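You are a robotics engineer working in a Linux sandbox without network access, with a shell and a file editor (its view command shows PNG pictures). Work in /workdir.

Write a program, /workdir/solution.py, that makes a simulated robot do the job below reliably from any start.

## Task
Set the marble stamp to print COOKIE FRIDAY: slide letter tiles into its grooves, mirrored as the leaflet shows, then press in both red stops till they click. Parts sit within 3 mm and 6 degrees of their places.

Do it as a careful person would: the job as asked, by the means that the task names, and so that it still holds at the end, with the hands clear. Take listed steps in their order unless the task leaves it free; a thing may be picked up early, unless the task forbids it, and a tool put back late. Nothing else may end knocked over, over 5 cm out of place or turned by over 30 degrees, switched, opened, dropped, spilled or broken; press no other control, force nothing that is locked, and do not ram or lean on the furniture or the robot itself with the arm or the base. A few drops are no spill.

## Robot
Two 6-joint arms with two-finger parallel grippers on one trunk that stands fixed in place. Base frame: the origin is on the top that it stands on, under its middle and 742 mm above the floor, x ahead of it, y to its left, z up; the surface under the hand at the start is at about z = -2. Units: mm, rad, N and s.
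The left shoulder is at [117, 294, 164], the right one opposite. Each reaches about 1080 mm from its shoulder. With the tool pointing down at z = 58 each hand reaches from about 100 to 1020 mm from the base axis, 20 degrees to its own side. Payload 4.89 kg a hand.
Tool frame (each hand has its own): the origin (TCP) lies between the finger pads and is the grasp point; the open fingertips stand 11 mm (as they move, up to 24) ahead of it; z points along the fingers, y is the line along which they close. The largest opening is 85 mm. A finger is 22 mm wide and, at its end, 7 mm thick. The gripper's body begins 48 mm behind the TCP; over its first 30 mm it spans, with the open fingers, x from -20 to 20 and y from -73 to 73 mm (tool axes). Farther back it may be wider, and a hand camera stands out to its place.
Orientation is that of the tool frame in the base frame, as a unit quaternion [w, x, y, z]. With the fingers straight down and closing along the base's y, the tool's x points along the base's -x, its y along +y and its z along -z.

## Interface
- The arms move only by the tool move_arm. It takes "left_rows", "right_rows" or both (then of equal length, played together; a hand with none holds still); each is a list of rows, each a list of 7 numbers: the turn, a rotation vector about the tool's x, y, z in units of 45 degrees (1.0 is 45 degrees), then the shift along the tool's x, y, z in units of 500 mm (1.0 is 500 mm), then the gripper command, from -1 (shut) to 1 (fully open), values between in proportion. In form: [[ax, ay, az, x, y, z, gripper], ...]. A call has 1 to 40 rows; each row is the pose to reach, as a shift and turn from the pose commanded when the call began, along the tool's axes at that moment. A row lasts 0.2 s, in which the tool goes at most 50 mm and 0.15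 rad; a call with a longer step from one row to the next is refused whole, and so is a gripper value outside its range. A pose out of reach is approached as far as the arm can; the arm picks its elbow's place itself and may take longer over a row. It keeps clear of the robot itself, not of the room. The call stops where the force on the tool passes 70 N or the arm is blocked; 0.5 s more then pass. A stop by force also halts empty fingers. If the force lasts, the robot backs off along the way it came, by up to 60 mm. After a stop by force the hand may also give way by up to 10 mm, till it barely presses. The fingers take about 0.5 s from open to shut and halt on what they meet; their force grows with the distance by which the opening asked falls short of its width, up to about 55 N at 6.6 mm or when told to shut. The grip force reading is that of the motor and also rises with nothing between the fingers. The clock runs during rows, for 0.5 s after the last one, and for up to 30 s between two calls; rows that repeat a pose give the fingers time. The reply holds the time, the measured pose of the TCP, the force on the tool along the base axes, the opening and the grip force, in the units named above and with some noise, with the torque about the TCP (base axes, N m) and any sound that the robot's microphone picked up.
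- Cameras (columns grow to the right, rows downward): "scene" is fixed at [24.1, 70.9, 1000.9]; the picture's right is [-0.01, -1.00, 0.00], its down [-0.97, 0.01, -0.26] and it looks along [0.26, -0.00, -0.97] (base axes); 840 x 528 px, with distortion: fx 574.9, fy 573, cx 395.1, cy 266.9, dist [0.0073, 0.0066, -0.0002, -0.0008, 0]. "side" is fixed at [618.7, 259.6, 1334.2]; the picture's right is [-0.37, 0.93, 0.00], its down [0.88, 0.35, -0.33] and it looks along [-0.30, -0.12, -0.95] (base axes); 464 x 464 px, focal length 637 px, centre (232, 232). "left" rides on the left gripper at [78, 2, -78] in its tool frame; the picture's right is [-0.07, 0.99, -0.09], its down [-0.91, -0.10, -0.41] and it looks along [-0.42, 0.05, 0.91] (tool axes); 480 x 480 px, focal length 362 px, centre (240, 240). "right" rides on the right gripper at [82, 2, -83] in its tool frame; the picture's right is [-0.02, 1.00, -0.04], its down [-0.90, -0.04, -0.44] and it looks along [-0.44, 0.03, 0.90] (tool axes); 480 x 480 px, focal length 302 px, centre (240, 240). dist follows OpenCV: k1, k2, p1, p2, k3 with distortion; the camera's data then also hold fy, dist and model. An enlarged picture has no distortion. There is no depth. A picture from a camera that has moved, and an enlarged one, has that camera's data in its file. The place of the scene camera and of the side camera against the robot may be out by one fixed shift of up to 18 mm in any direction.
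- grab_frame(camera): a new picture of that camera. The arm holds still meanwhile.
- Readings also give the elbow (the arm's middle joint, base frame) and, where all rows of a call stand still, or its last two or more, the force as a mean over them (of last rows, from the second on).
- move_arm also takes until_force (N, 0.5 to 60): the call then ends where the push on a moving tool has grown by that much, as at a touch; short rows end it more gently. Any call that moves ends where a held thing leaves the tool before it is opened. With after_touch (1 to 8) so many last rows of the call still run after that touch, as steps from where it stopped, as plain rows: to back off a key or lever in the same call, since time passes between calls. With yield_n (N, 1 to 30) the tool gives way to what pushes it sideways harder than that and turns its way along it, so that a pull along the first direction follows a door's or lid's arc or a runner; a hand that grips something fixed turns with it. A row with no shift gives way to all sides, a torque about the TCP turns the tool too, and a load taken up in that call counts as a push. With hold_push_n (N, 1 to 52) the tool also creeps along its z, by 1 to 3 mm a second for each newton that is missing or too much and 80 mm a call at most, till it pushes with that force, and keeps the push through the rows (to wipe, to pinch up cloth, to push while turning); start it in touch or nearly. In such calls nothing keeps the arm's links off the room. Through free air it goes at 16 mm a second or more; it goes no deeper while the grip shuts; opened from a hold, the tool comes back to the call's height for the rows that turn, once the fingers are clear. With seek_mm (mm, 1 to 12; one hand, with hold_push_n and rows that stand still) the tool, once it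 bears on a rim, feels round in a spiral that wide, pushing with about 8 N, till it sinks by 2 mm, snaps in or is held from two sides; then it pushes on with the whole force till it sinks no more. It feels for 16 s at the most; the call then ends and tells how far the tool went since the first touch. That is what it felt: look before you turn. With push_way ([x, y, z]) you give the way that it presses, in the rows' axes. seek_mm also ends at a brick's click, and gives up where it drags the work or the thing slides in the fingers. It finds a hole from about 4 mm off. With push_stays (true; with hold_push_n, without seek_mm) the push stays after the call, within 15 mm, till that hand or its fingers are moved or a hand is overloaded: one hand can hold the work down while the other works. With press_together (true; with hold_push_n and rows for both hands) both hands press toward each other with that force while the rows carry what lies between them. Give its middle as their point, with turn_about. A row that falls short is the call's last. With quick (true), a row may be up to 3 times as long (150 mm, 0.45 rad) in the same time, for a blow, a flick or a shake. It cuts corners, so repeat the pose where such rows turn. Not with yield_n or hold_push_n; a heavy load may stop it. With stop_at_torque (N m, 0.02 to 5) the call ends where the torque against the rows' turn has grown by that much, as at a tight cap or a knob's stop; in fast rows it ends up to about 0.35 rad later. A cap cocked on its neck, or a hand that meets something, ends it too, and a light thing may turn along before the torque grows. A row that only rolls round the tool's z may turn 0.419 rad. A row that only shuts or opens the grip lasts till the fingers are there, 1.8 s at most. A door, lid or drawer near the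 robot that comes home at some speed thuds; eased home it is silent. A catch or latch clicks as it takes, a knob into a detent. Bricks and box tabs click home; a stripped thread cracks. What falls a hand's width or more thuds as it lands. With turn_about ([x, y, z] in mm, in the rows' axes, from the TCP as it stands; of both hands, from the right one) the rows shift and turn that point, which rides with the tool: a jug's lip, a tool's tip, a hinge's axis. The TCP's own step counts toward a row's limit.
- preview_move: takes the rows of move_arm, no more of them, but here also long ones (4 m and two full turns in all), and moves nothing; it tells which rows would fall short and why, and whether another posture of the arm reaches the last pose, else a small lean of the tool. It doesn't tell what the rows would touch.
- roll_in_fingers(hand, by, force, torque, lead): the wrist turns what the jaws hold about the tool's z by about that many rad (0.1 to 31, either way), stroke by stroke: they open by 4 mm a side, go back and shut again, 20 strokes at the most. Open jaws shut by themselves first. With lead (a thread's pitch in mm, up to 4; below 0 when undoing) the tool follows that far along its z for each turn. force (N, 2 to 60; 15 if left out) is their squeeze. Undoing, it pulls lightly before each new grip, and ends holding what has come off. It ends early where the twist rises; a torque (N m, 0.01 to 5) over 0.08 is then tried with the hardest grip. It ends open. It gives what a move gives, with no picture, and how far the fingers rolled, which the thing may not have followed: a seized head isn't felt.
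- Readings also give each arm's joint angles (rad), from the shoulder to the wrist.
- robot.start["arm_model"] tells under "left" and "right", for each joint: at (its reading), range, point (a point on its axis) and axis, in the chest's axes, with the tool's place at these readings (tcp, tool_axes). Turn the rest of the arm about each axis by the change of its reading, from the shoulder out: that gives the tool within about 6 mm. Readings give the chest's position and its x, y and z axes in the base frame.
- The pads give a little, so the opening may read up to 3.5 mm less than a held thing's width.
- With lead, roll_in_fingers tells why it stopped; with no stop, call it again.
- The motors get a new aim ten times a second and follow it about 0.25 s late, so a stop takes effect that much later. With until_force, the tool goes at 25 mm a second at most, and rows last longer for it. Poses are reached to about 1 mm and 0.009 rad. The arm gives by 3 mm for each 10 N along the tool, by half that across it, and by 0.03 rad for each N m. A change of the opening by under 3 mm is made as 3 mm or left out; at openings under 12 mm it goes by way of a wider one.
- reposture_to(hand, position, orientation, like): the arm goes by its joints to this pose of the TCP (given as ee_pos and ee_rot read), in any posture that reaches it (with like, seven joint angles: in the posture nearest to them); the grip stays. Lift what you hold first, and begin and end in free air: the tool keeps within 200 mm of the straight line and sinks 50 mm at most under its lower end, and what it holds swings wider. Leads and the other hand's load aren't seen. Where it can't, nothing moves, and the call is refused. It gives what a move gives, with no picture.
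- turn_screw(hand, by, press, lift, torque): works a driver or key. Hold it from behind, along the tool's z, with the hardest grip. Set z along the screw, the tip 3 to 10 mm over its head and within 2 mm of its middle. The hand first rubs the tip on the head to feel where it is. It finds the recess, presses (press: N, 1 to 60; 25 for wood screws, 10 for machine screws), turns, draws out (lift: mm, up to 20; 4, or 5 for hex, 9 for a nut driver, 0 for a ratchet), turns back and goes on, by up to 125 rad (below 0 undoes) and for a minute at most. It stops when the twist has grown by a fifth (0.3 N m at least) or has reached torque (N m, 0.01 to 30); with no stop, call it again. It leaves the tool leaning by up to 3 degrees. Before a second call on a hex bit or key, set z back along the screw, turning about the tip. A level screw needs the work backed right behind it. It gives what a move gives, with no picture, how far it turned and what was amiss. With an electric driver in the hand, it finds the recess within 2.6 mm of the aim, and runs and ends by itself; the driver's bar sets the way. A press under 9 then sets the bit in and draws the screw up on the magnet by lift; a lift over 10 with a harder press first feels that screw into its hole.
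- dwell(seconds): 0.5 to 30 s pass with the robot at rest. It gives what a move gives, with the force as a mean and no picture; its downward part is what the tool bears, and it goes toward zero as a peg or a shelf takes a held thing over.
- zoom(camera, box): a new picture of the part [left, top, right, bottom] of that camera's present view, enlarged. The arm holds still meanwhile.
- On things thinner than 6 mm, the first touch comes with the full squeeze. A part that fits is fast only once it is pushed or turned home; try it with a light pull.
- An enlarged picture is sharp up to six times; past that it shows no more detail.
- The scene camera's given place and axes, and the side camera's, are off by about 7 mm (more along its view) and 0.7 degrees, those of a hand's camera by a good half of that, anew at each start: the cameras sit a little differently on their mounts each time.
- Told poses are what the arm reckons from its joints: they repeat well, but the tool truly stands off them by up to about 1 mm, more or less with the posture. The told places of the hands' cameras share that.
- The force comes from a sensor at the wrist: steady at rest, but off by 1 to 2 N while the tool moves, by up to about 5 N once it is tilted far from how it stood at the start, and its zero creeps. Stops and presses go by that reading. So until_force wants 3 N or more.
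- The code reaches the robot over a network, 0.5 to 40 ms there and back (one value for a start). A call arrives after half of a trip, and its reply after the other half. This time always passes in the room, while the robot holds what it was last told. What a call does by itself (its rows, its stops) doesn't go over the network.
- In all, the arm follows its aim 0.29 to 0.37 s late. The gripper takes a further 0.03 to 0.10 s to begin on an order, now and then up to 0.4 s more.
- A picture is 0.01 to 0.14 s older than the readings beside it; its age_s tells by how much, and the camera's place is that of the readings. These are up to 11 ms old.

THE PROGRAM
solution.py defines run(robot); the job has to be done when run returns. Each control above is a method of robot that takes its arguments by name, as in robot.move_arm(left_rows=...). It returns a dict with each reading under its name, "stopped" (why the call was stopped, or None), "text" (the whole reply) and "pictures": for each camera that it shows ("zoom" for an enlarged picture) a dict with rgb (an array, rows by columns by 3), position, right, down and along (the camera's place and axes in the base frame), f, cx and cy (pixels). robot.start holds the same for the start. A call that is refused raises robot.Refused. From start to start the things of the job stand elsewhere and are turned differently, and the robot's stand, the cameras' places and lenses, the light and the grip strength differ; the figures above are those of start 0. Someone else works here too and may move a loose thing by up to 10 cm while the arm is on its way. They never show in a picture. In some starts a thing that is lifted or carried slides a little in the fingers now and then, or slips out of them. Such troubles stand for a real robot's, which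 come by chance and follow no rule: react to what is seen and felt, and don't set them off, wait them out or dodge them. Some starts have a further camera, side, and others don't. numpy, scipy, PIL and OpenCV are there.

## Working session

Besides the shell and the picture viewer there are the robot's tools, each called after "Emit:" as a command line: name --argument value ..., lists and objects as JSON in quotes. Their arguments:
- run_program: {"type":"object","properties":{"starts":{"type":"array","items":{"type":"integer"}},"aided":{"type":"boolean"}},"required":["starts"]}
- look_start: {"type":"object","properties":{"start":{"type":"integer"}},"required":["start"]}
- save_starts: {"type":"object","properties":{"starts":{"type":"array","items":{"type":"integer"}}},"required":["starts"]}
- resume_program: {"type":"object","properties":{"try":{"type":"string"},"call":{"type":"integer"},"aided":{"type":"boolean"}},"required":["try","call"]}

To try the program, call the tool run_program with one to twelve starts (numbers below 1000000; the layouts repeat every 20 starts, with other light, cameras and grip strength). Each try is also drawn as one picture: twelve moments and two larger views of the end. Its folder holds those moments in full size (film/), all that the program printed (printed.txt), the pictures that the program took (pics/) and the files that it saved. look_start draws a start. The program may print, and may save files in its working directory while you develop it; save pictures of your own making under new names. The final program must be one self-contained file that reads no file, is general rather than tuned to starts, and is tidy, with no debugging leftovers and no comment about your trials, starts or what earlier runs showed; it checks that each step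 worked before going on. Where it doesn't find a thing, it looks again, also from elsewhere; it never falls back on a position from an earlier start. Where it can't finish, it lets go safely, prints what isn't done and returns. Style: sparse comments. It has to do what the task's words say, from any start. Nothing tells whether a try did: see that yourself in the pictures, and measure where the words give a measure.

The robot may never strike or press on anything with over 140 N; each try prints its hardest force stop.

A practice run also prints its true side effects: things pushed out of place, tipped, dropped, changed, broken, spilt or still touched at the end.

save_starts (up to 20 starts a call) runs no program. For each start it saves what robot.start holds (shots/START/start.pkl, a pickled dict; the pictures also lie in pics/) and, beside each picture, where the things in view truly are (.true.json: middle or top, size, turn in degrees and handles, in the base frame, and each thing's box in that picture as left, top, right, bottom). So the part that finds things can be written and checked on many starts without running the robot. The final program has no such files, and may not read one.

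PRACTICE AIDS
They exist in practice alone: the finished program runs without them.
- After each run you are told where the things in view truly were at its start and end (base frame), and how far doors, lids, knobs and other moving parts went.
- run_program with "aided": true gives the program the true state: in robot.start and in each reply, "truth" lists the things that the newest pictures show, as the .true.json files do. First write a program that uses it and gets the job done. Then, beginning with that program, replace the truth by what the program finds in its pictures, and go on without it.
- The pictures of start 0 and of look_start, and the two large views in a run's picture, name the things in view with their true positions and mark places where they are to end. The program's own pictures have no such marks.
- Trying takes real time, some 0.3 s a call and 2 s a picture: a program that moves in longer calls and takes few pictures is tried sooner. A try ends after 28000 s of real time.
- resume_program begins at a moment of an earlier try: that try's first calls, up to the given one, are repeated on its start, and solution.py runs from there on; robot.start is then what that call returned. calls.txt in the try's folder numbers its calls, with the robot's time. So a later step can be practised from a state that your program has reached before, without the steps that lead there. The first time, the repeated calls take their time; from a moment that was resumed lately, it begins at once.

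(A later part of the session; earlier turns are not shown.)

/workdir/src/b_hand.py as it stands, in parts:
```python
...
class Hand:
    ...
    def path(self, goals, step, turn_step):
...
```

View /workdir/runs/030_start211/film.png

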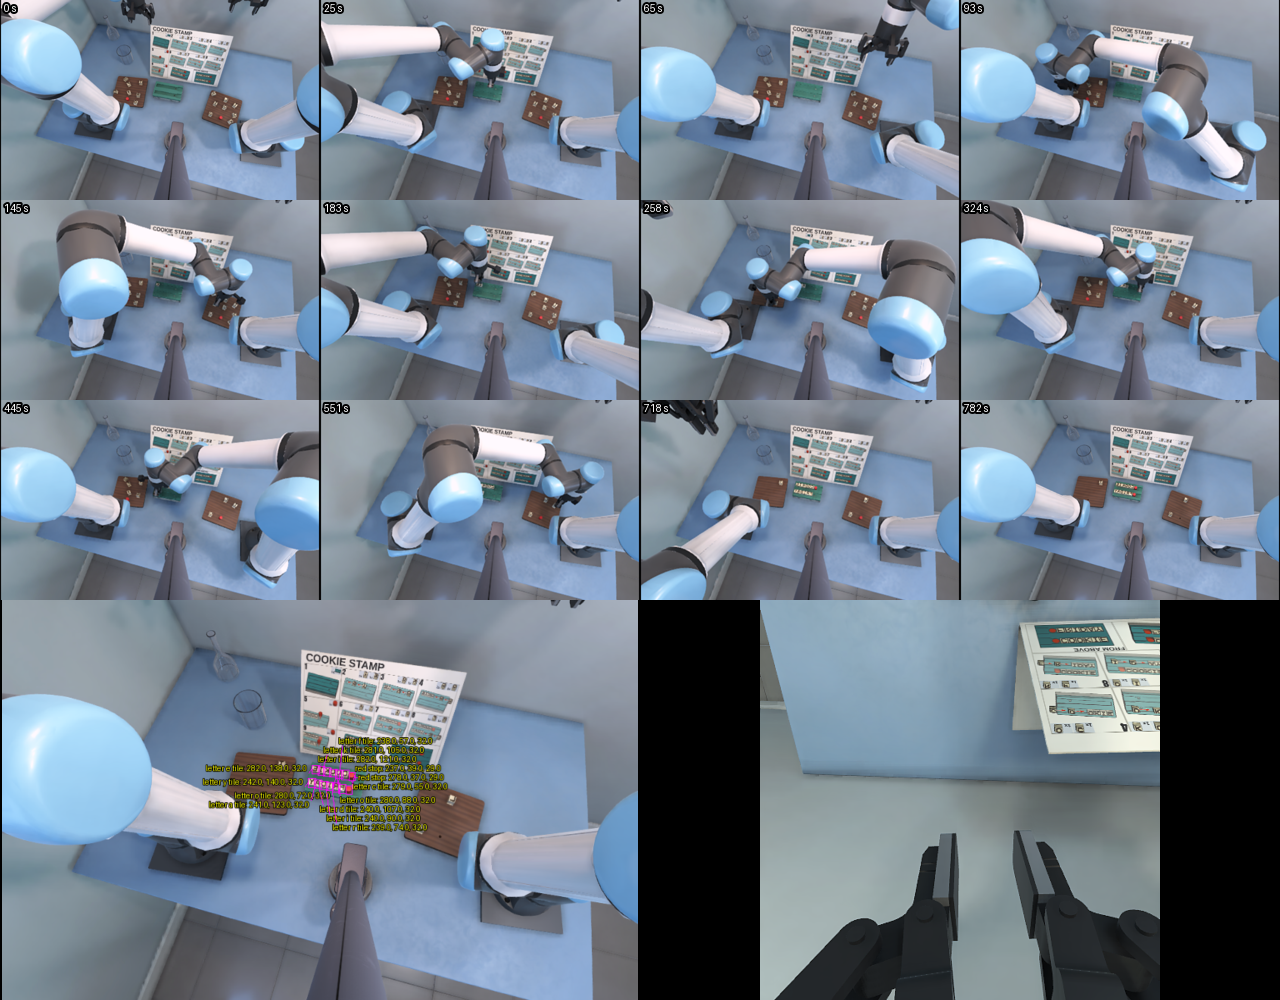

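```bash
cd /workdir && ls runs/030_start211 runs/030_start211/pics | head -30; ls runs/030_start211/pics | tail -4; head -5 runs/030_start211/calls.txt; tail -25 runs/030_start211/calls.txt | cut -c1-220
```

```text
runs/030_start211:
calls.txt
film
film.png
pics
printed.txt
solution.py

runs/030_start211/pics:
000_left.json
000_left.png
000_right.json
000_right.png
000_scene.json
000_scene.png
000_side.json
000_side.png
008_zoom.json
008_zoom.png
009_zoom.json
009_zoom.png
013_zoom.json
013_zoom.png
016_zoom.json
016_zoom.png
019_zoom.json
019_zoom.png
030_zoom.json
030_zoom.png
033_zoom.json
602_zoom.json
602_zoom.png
605_zoom.json
605_zoom.png
1 1.3 s move_arm
2 2.2 s move_arm
3 2.2 s preview_move
4 3.9 s move_arm
5 3.9 s preview_move
537 745.7 s zoom
538 745.8 s zoom
539 747.7 s move_arm
540 749.6 s move_arm
541 751.0 s move_arm
542 752.3 s move_arm
543 753.4 s move_arm
544 755.1 s move_arm
545 756.9 s move_arm
546 758.4 s move_arm
547 759.9 s move_arm
548 761.4 s move_arm
549 762.8 s move_arm
550 763.9 s move_arm
551 765.2 s move_arm
552 765.2 s zoom
553 765.3 s preview_move
554 771.0 s move_arm
555 771.0 s zoom
556 772.5 s preview_move
557 775.4 s move_arm
558 776.6 s move_arm
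559 778.4 s move_arm
560 779.9 s move_arm
561 782.1 s move_arm
```

```bash
cd /workdir && python3 - <<'E'
import glob,cv2,numpy as np,json
ims=[]
for s in range(210,220):
    f=sorted(glob.glob(f'runs/030_start{s}/pics/*_zoom.png'))
    im=cv2.resize(cv2.imread(f[-1]),(400,400),interpolation=cv2.INTER_AREA)
    cv2.putText(im,str(s),(5,22),0,0.8,(0,255,255),2); ims.append(im)
    calls=[l.split() for l in open(f'runs/030_start{s}/calls.txt')]
    from collections import Counter
    print(s,len(f),dict(Counter(c[3] for c in calls)))
cv2.imwrite('v/final10.png',np.vstack([np.hstack(ims[:5]),np.hstack(ims[5:])]))
print(open(f[-1].replace('.png','.json')).read()[:600])
E
```

```text
210 77 {'move_arm': 344, 'preview_move': 40, 'zoom': 77}
211 75 {'move_arm': 372, 'preview_move': 114, 'zoom': 75}
212 75 {'move_arm': 356, 'preview_move': 72, 'zoom': 75}
213 76 {'move_arm': 344, 'preview_move': 60, 'zoom': 76}
214 78 {'move_arm': 354, 'preview_move': 51, 'zoom': 78}
215 75 {'move_arm': 352, 'preview_move': 90, 'zoom': 75}
216 76 {'move_arm': 352, 'preview_move': 96, 'zoom': 76}
217 75 {'move_arm': 354, 'preview_move': 60, 'zoom': 75}
218 75 {'move_arm': 336, 'preview_move': 40, 'zoom': 75}
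219 80 {'move_arm': 363, 'preview_move': 66, 'zoom': 80}
{"position": [353.3, 14.0, 308.7], "right": [0.7435, 0.6687, 0.0157], "down": [0.6571, -0.7346, 0.1693], "along": [0.1248, -0.1156, -0.9855], "f": 665.2, "cx": 246.0, "cy": 362.0, "age_s": 0.042}
```

View /workdir/v/final10.png

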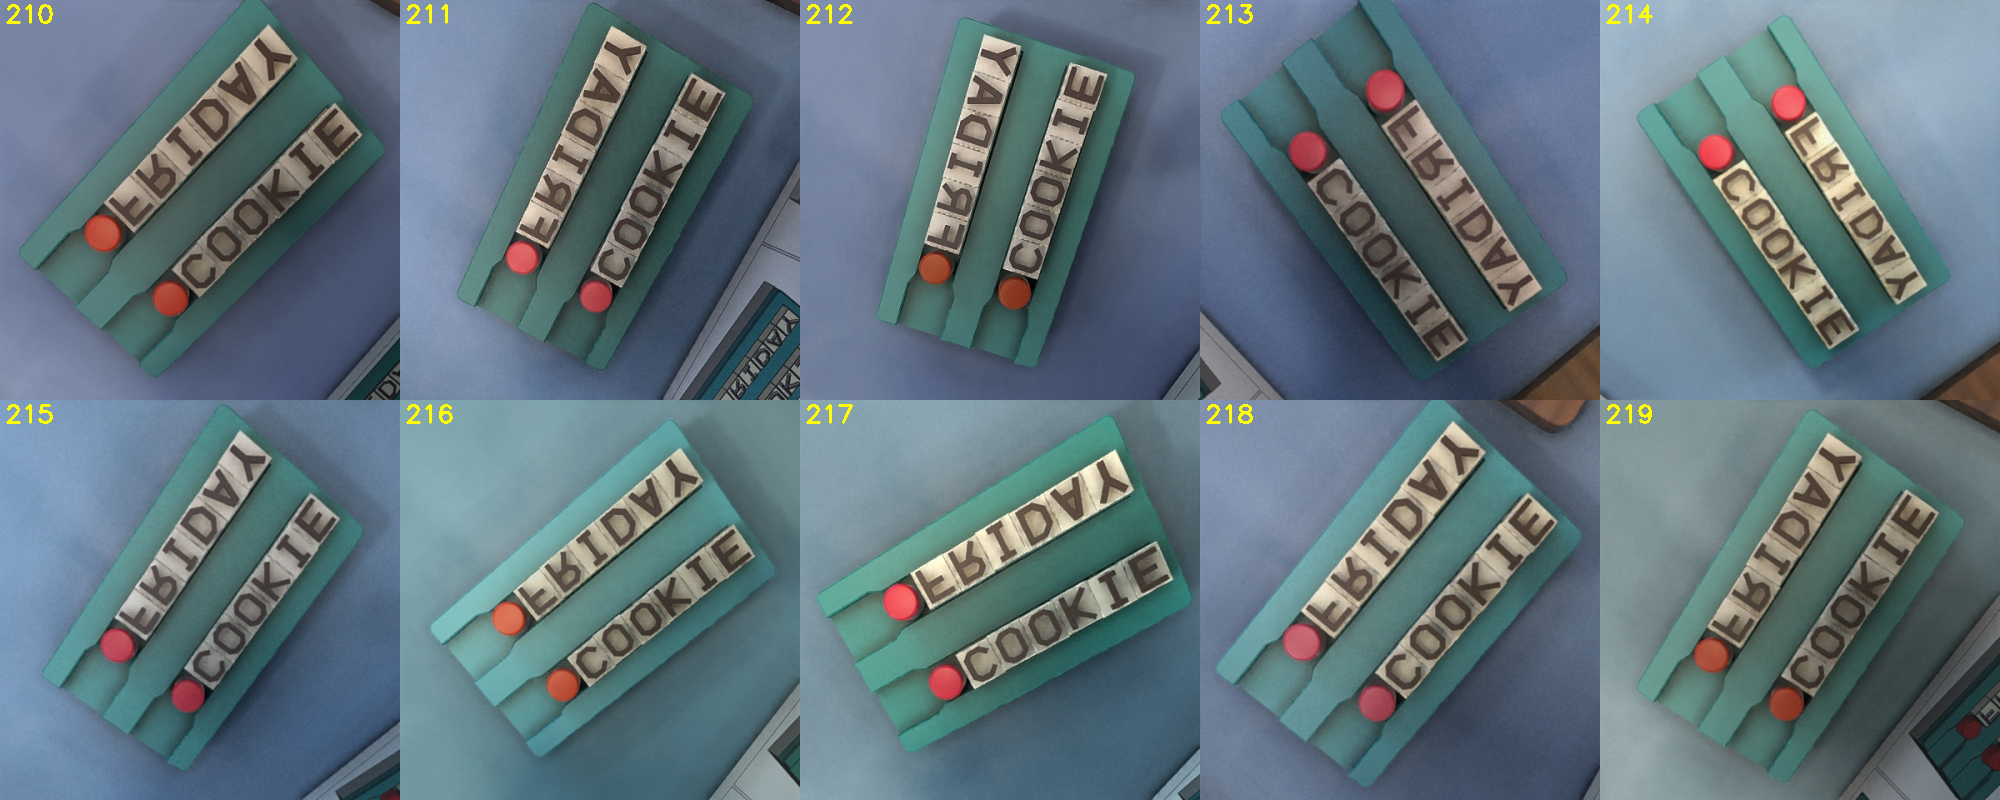

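```bash
cd /workdir && python3 - <<'E'
import glob,cv2,numpy as np,os
for s in (210,213,214,216,219):
    f=sorted(glob.glob(f'runs/030_start{s}/pics/*_zoom.png'))[12:]
    ims=[]
    for p in f:
        im=cv2.resize(cv2.imread(p),(140,140),interpolation=cv2.INTER_AREA)
        cv2.putText(im,os.path.basename(p)[:3],(2,12),0,0.45,(0,255,255),1); ims.append(im)
    while len(ims)%12: ims.append(np.zeros_like(ims[0]))
    cv2.imwrite(f'v/seq{s}.png',np.vstack([np.hstack(ims[i:i+12]) for i in range(0,len(ims),12)]))
E
```

```text
(no output)
```

View /workdir/v/seq219.png

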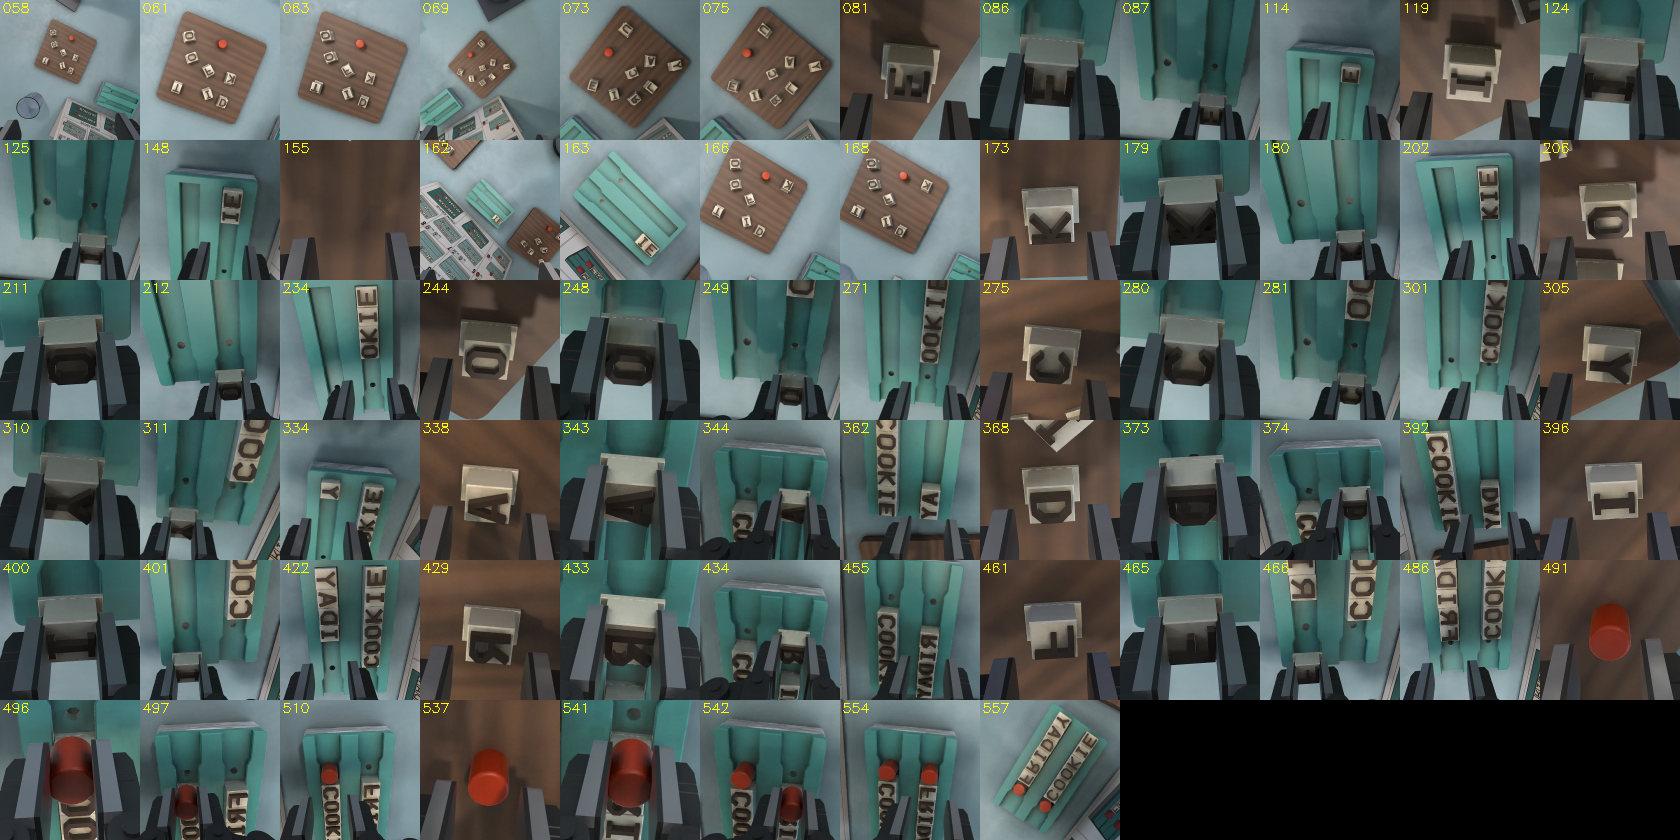

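View /workdir/v/seq214.png

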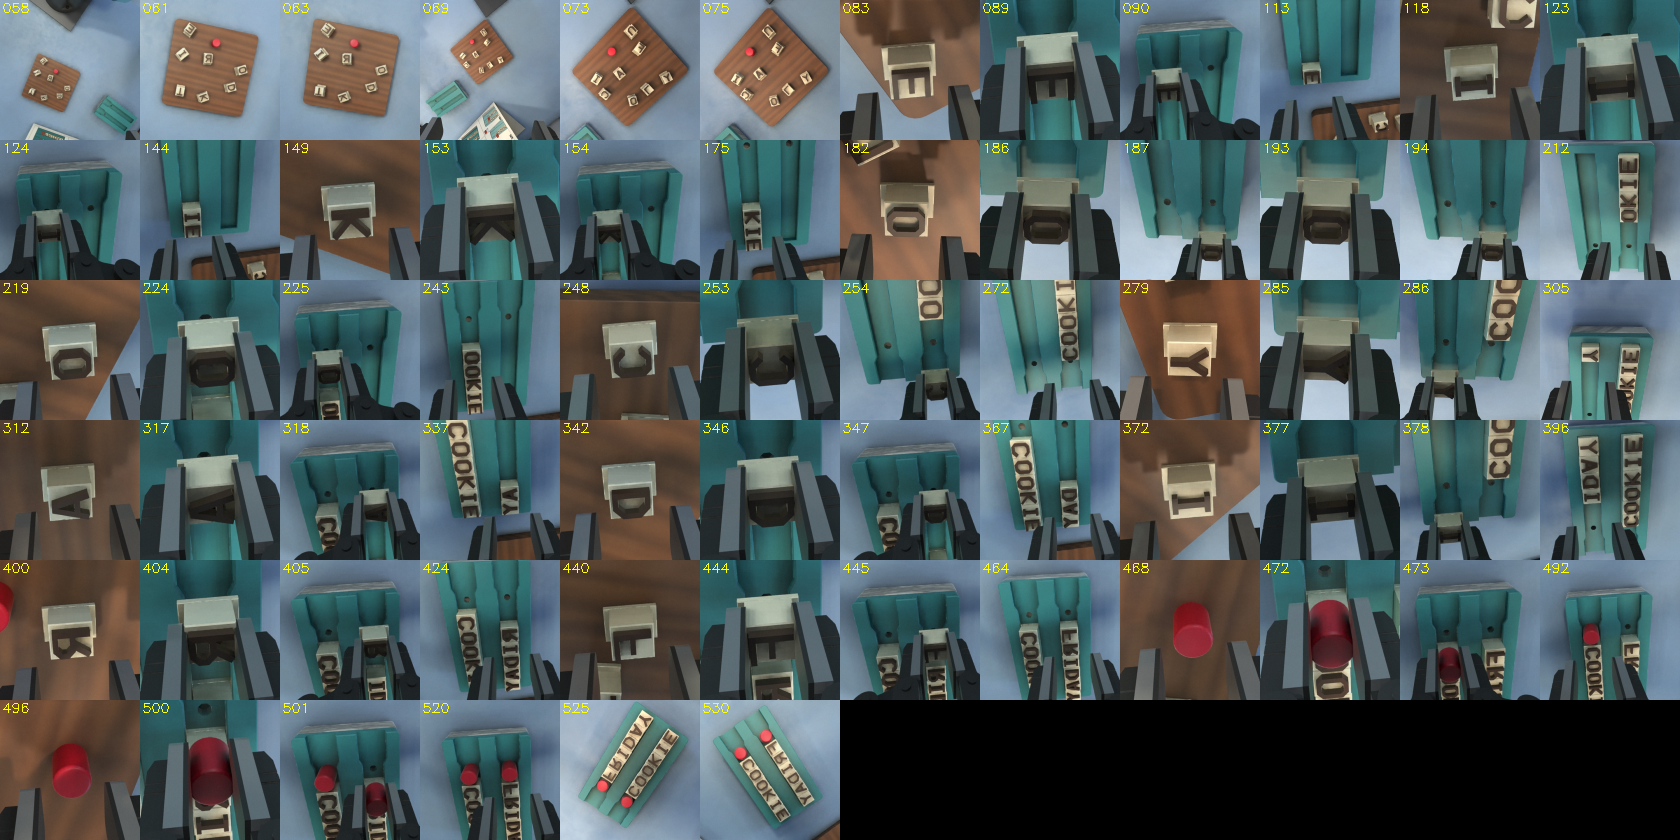

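View /workdir/v/seq210.png

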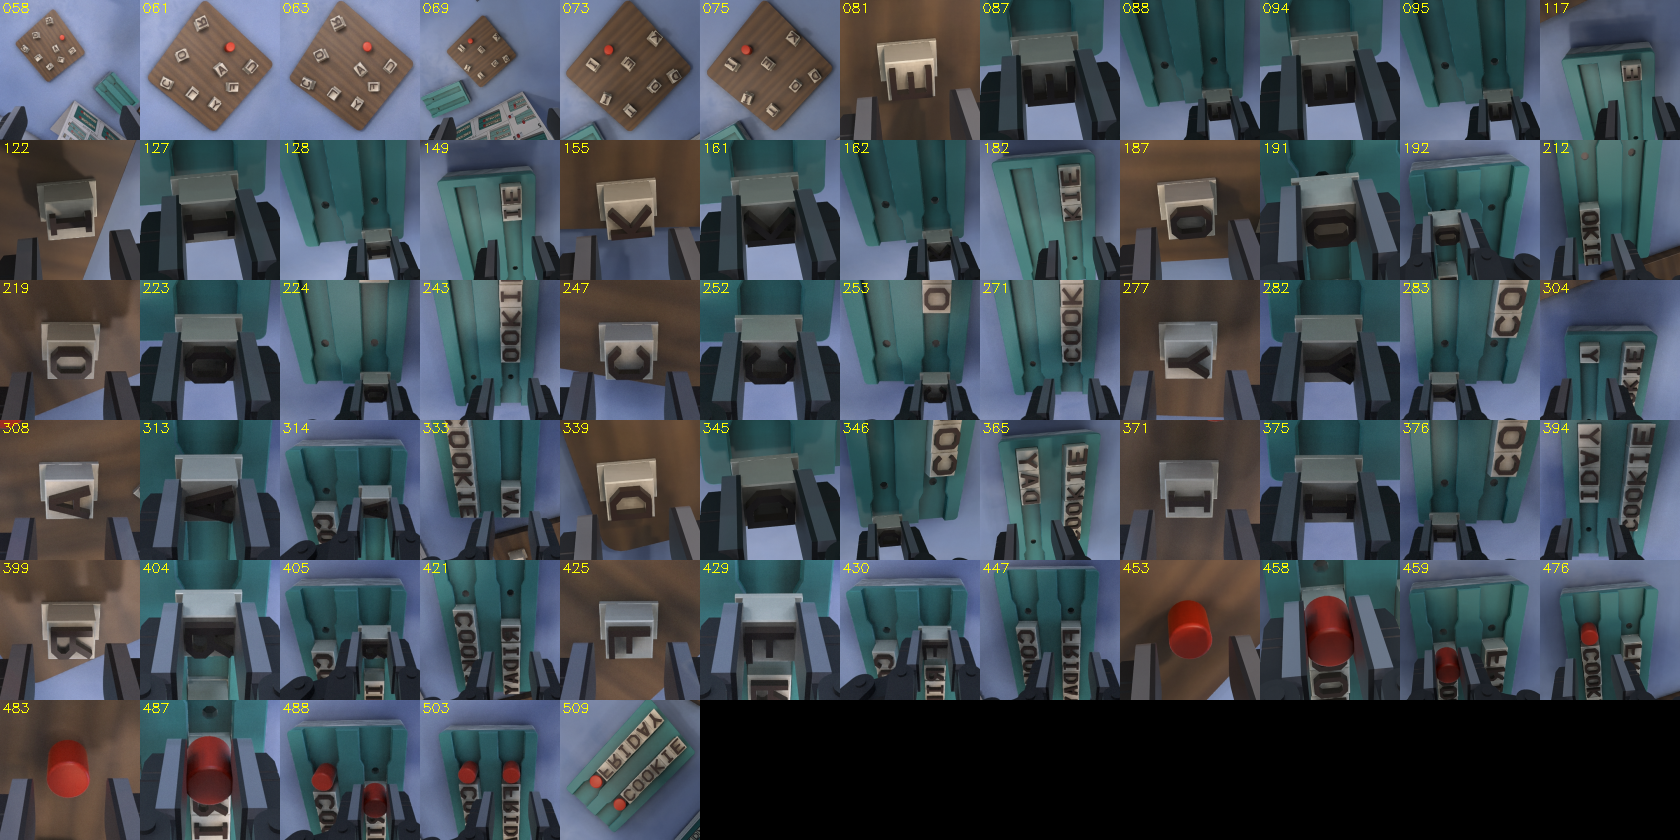

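View /workdir/v/seq213.png

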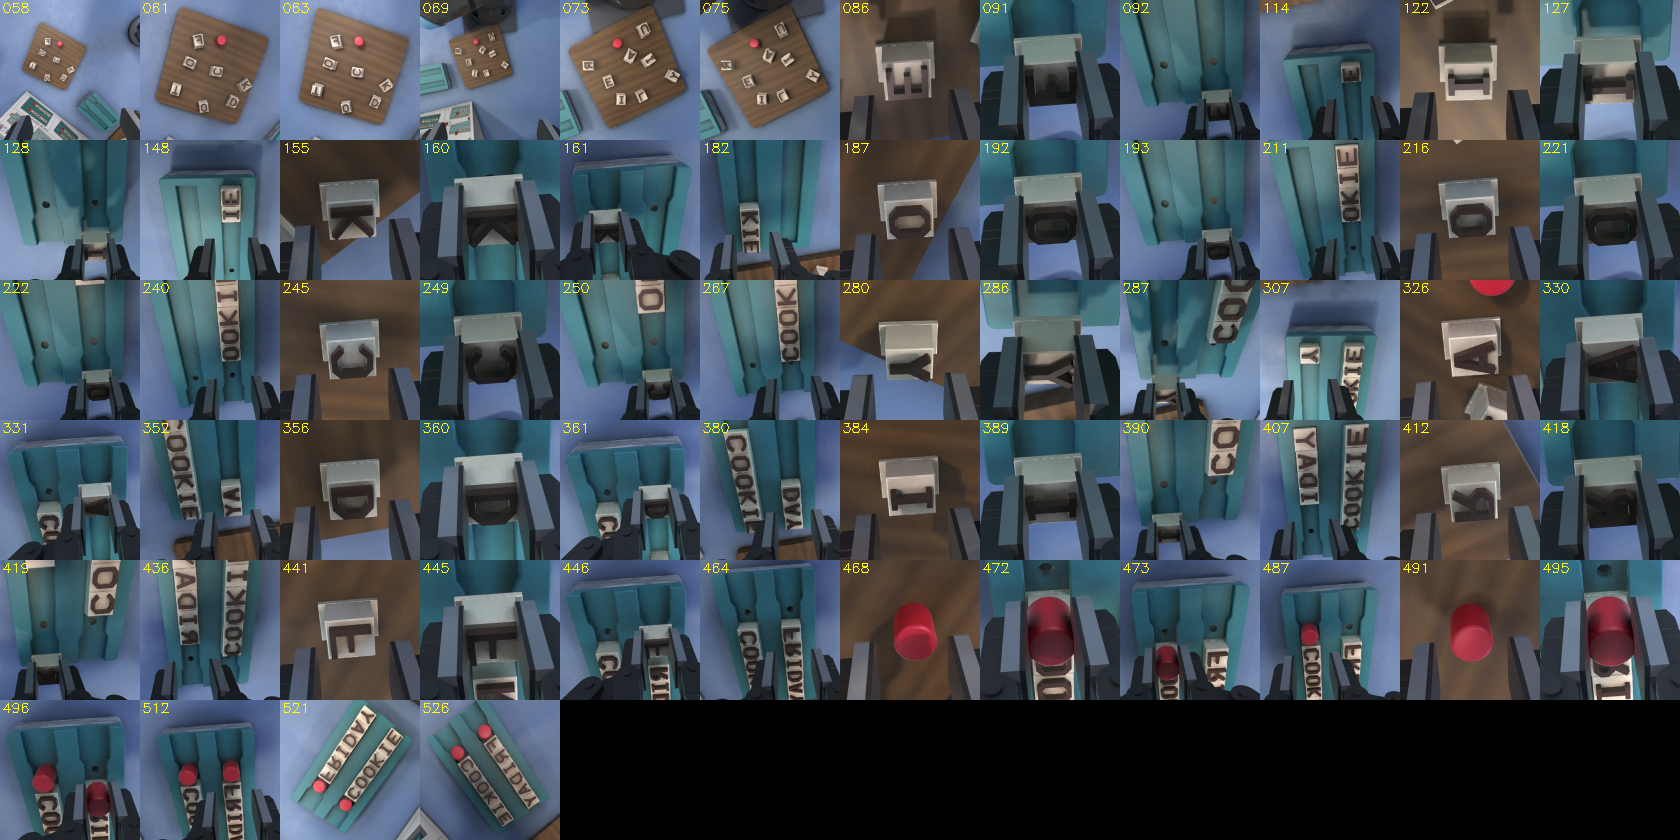

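View /workdir/v/seq216.png

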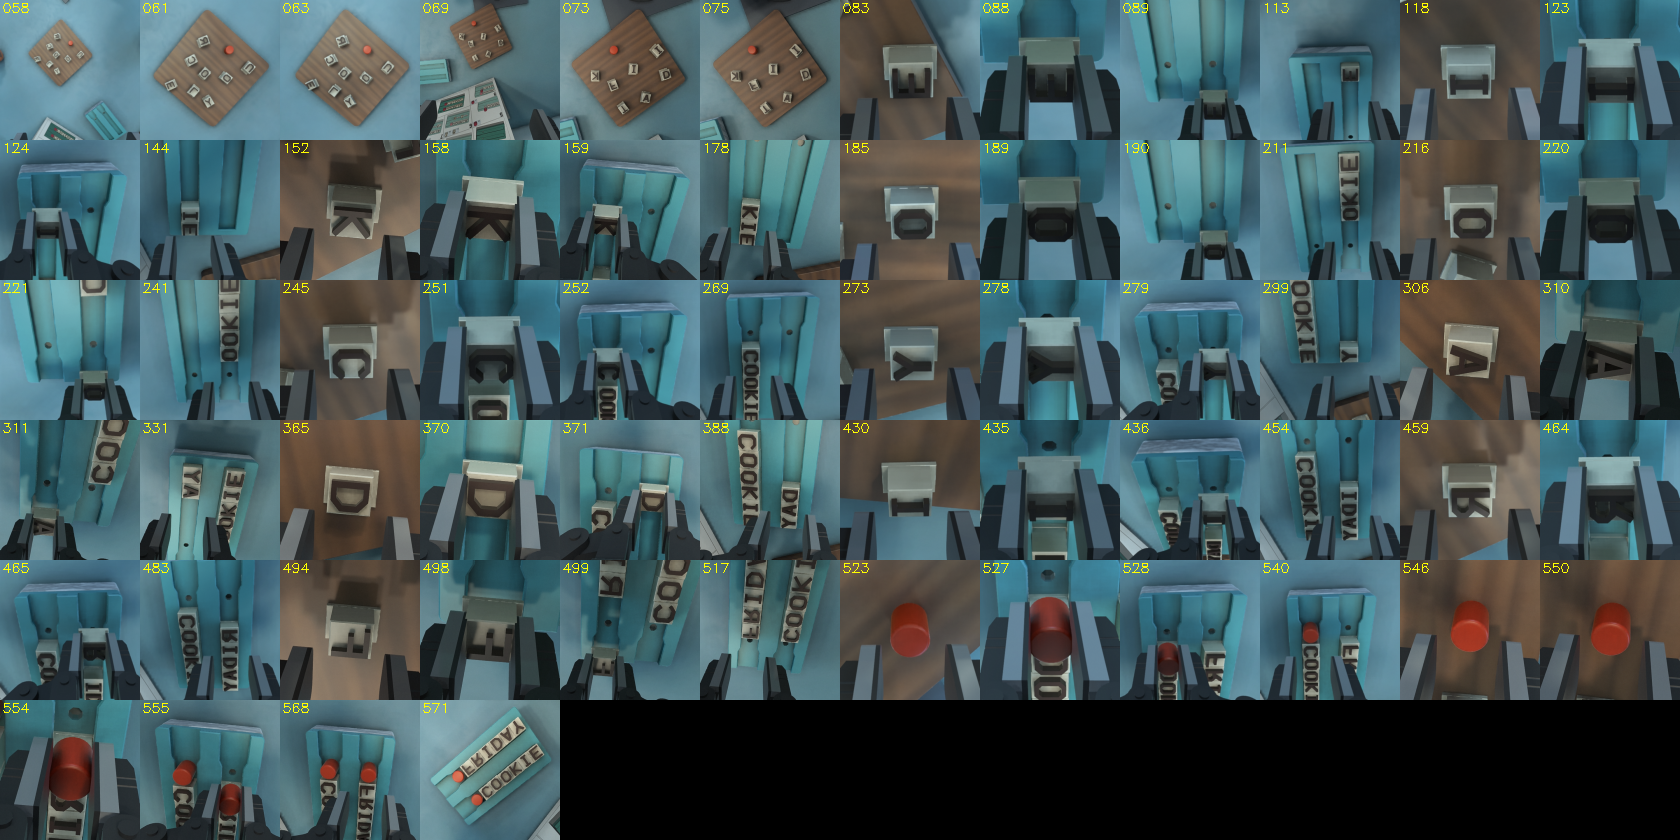

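```bash
cd /workdir && md5sum solution.py runs/030_start219/solution.py; for d in runs/019_* runs/020_* runs/021_* runs/029_*; do echo "$d: $(grep -aE '^(Done|Not done|Stopped|While)' $d/printed.txt | tr '\n' ' ' | cut -c1-170)"; done
```

```text
a7620c550a3ba951336d0e68cf52a991  solution.py
a7620c550a3ba951336d0e68cf52a991  runs/030_start219/solution.py
runs/019_start1: Done: all tiles are set and both stops have clicked. 
runs/019_start10: Done: all tiles are set and both stops have clicked. 
runs/019_start11: Done: all tiles are set and both stops have clicked. 
runs/019_start12: Done: all tiles are set and both stops have clicked. 
runs/019_start4: Stopped: the right hand did not get there (stopped in row 12 (right hand): the arm was blocked; the commanded pose is now the measured one) Not done: tile E, tile I, tile
runs/019_start5: Done: all tiles are set and both stops have clicked. 
runs/019_start6: Done: all tiles are set and both stops have clicked. 
runs/019_start7: Stopped: the left hand did not get there (None) While drawing back: the left hand did not get there (None) Not done: tile K, tile O, tile O, tile C, tile Y, tile A, tile 
runs/020_start16: Done: all tiles are set and both stops have clicked. 
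runs/020_start17: Done: all tiles are set and both stops have clicked. 
runs/020_start18: Done: all tiles are set and both stops have clicked. 
runs/020_start4: Done: all tiles are set and both stops have clicked. 
runs/020_start5: Done: all tiles are set and both stops have clicked. 
runs/020_start7: Done: all tiles are set and both stops have clicked. 
runs/021_start100: Done: all tiles are set and both stops have clicked. 
runs/021_start101: Done: all tiles are set and both stops have clicked. 
runs/021_start102: Done: all tiles are set and both stops have clicked. 
runs/021_start103: Done: all tiles are set and both stops have clicked. 
runs/021_start106: Done: all tiles are set and both stops have clicked. 
runs/021_start108: Stopped: the tile O is out of reach Not done: tile O, tile C, tile Y, tile A, tile D, tile I, tile R, tile F, red stop, red stop 
runs/021_start109: Done: all tiles are set and both stops have clicked. 
runs/021_start110: Done: all tiles are set and both stops have clicked. 
runs/021_start115: Done: all tiles are set and both stops have clicked. 
runs/021_start119: Done: all tiles are set and both stops have clicked. 
runs/029_start200: Done: all tiles are set and both stops have clicked. 
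runs/029_start201: Done: all tiles are set and both stops have clicked. 
runs/029_start202: Done: all tiles are set and both stops have clicked. 
runs/029_start203: Done: all tiles are set and both stops have clicked. 
runs/029_start204: Done: all tiles are set and both stops have clicked. 
runs/029_start205: Done: all tiles are set and both stops have clicked. 
runs/029_start206: Done: all tiles are set and both stops have clicked. 
runs/029_start207: Done: all tiles are set and both stops have clicked. 
runs/029_start208: Done: all tiles are set and both stops have clicked. 
runs/029_start209: Done: all tiles are set and both stops have clicked. 
```

```bash
cd /workdir && ls . runs/019_start5 runs/021_start109 | head -70; grep -rIl "side effects" --include='*.txt' --include='*.md' --include='*.log' . 2>/dev/null | head; for d in runs/019_* runs/021_*; do n=$(grep -aiE 'trouble|blocked|slip|thud' $d/printed.txt | wc -l); [ $n -gt 0 ] && { echo "== $d $n"; grep -aiE 'trouble|blocked|slip|thud' $d/printed.txt | cut -c1-200 | head -5; }; done
```

```text
.:
build.sh
dev
final.sh
m.py
pics
runs
shots
solution.py
src
src_v1
src_v2
src_v3
src_v4
src_v5
start0
tr.sh
v

runs/019_start5:
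calls.txt
film
film.png
log.pkl
pics
printed.txt
solution.py
trace.txt

runs/021_start109:
calls.txt
film
film.png
log.pkl
pics
printed.txt
solution.py
trace.txt
== runs/019_start11 1
[305] TROUBLE confirm<take the tile I is not where it was
== runs/019_start12 1
[285] TROUBLE carry<advance the right hand did not get there (stopped in row 8 (right hand): the held thing left the tool; the com
== runs/019_start4 2
Stopped: the right hand did not get there (stopped in row 12 (right hand): the arm was blocked; the commanded pose is now the measured one)
[49] TROUBLE from_above<survey the right hand did not get there (stopped in row 12 (right hand): the arm was blocked; the commande
== runs/019_start5 5
[68] TROUBLE carry<advance the right hand did not get there (stopped in row 12 (right hand): the held thing left the tool; the com
[215] TROUBLE confirm<take the tile Y is not where it was
[272] TROUBLE check<slide the tile A is not in its place
[345] TROUBLE carry<advance the right hand did not get there (stopped in row 21 (right hand): the held thing left the tool; the co
[381] TROUBLE confirm<take the tile F is not where it was
== runs/019_start7 3
[106] TROUBLE confirm<take the tile K is not where it was
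[109] TROUBLE park<make_way the left hand did not get there (None)
[110] TROUBLE park<withdraw the left hand did not get there (None)
== runs/021_start100 1
[331] TROUBLE slide<advance the tile I sticks
== runs/021_start101 1
[284] TROUBLE confirm<hover the tile D is not where it was
== runs/021_start103 2
[144] TROUBLE slide<advance the tile K sticks
[247] TROUBLE slide<advance the tile O sticks
== runs/021_start108 6
[189] TROUBLE confirm<hover the tile O is not where it was
[203] TROUBLE confirm<hover the tile O is not where it was
[237] TROUBLE carry<advance the right hand did not get there (stopped in row 8 (right hand): the held thing left the tool; the com
[363] TROUBLE set_down<advance the left hand did not get there (stopped in row 22 (left hand): the held thing left the tool; the c
[381] TROUBLE advance<fill the tile O is out of reach
== runs/021_start109 6
[104] TROUBLE slide<advance the tile I sticks
[177] TROUBLE slide<advance the tile O sticks
[306] TROUBLE slide<advance the tile A sticks
[327] TROUBLE take_aim<lower the stamp has moved
[349] TROUBLE set_down<advance the right hand did not get there (None)
== runs/021_start115 1
[196] TROUBLE slide<advance the tile O sticks
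== runs/021_start119 2
[173] TROUBLE hover<advance the left hand did not get there (None)
[193] TROUBLE confirm<hover the tile O is not where it was
```

View /workdir/runs/019_start5/film.png

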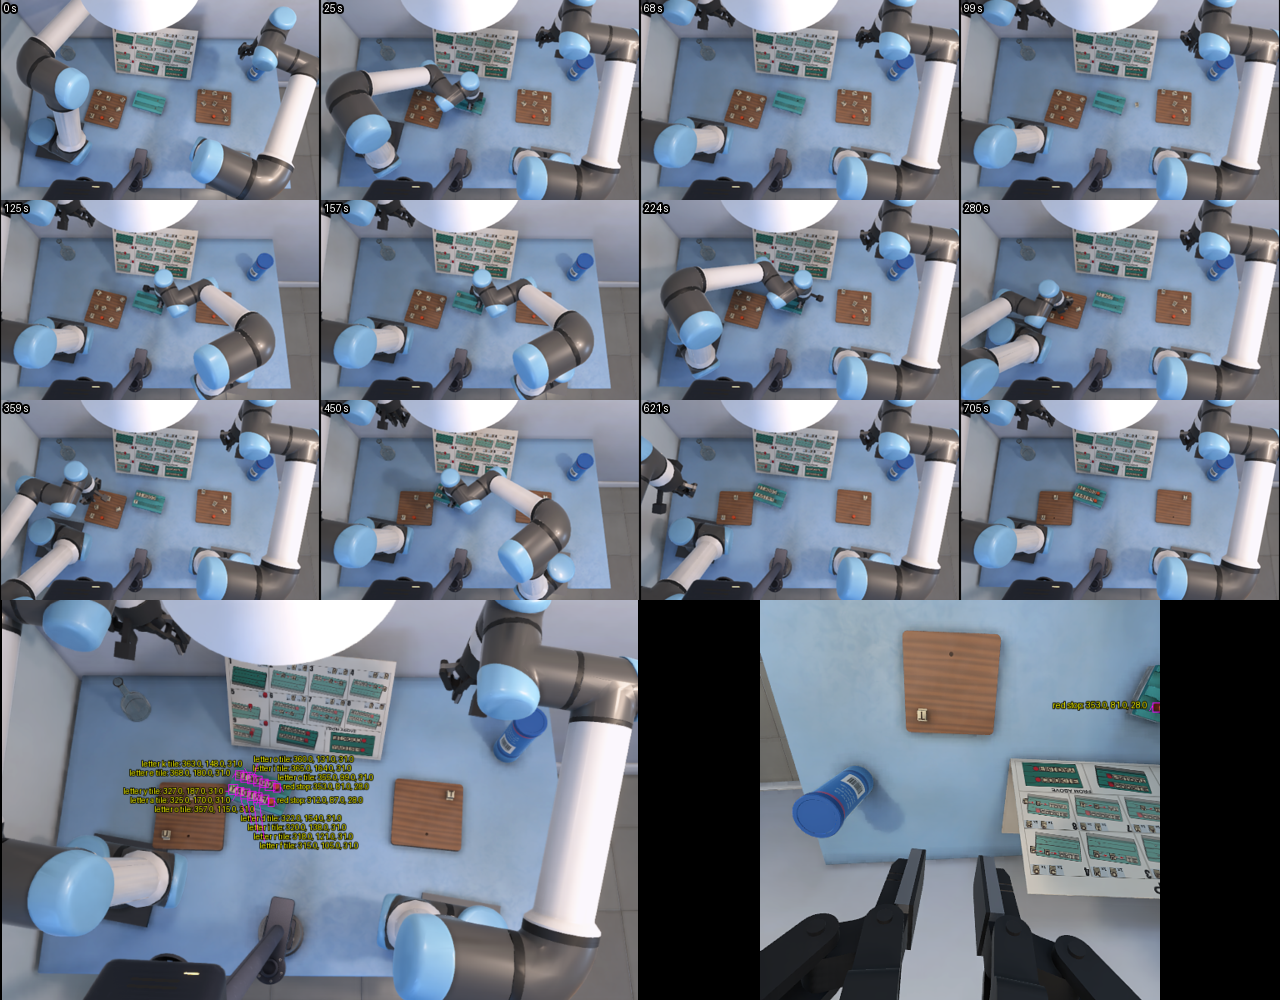

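View /workdir/runs/021_start109/film.png

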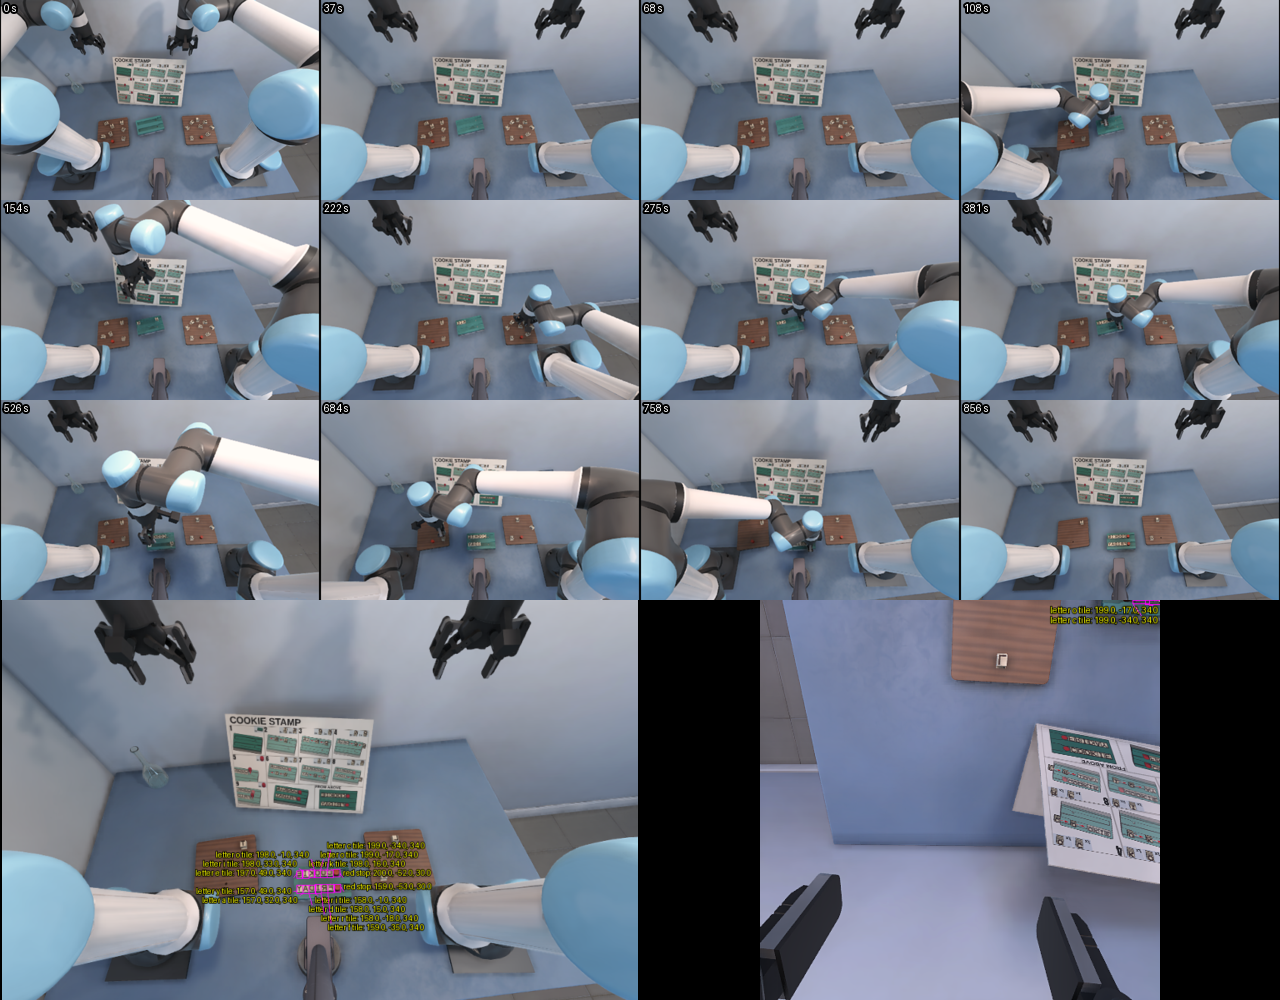

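```bash
cd /workdir && python3 - <<'E'
import glob,cv2,numpy as np
ims=[]
for d in sorted(glob.glob('runs/019_*')+glob.glob('runs/021_*')):
    if 'Done: all' not in open(d+'/printed.txt',errors='ignore').read(): continue
    f=cv2.imread(d+'/film.png')
    im=np.vstack([f[0:200,0:320],f[400:600,960:1280]]).copy()
    cv2.putText(im,d[5:],(60,22),0,0.7,(0,255,255),2); ims.append(im)
while len(ims)%5: ims.append(np.zeros_like(ims[0]))
cv2.imwrite('v/old.png',np.vstack([np.hstack(ims[i:i+5]) for i in range(0,len(ims),5)]))
E
grep -a TROUBLE runs/021_start109/printed.txt | cut -c1-200
```

```text
[104] TROUBLE slide<advance the tile I sticks
[177] TROUBLE slide<advance the tile O sticks
[306] TROUBLE slide<advance the tile A sticks
[327] TROUBLE take_aim<lower the stamp has moved
[349] TROUBLE set_down<advance the right hand did not get there (None)
[352] TROUBLE let_go<recover the right hand did not get there (None)
```

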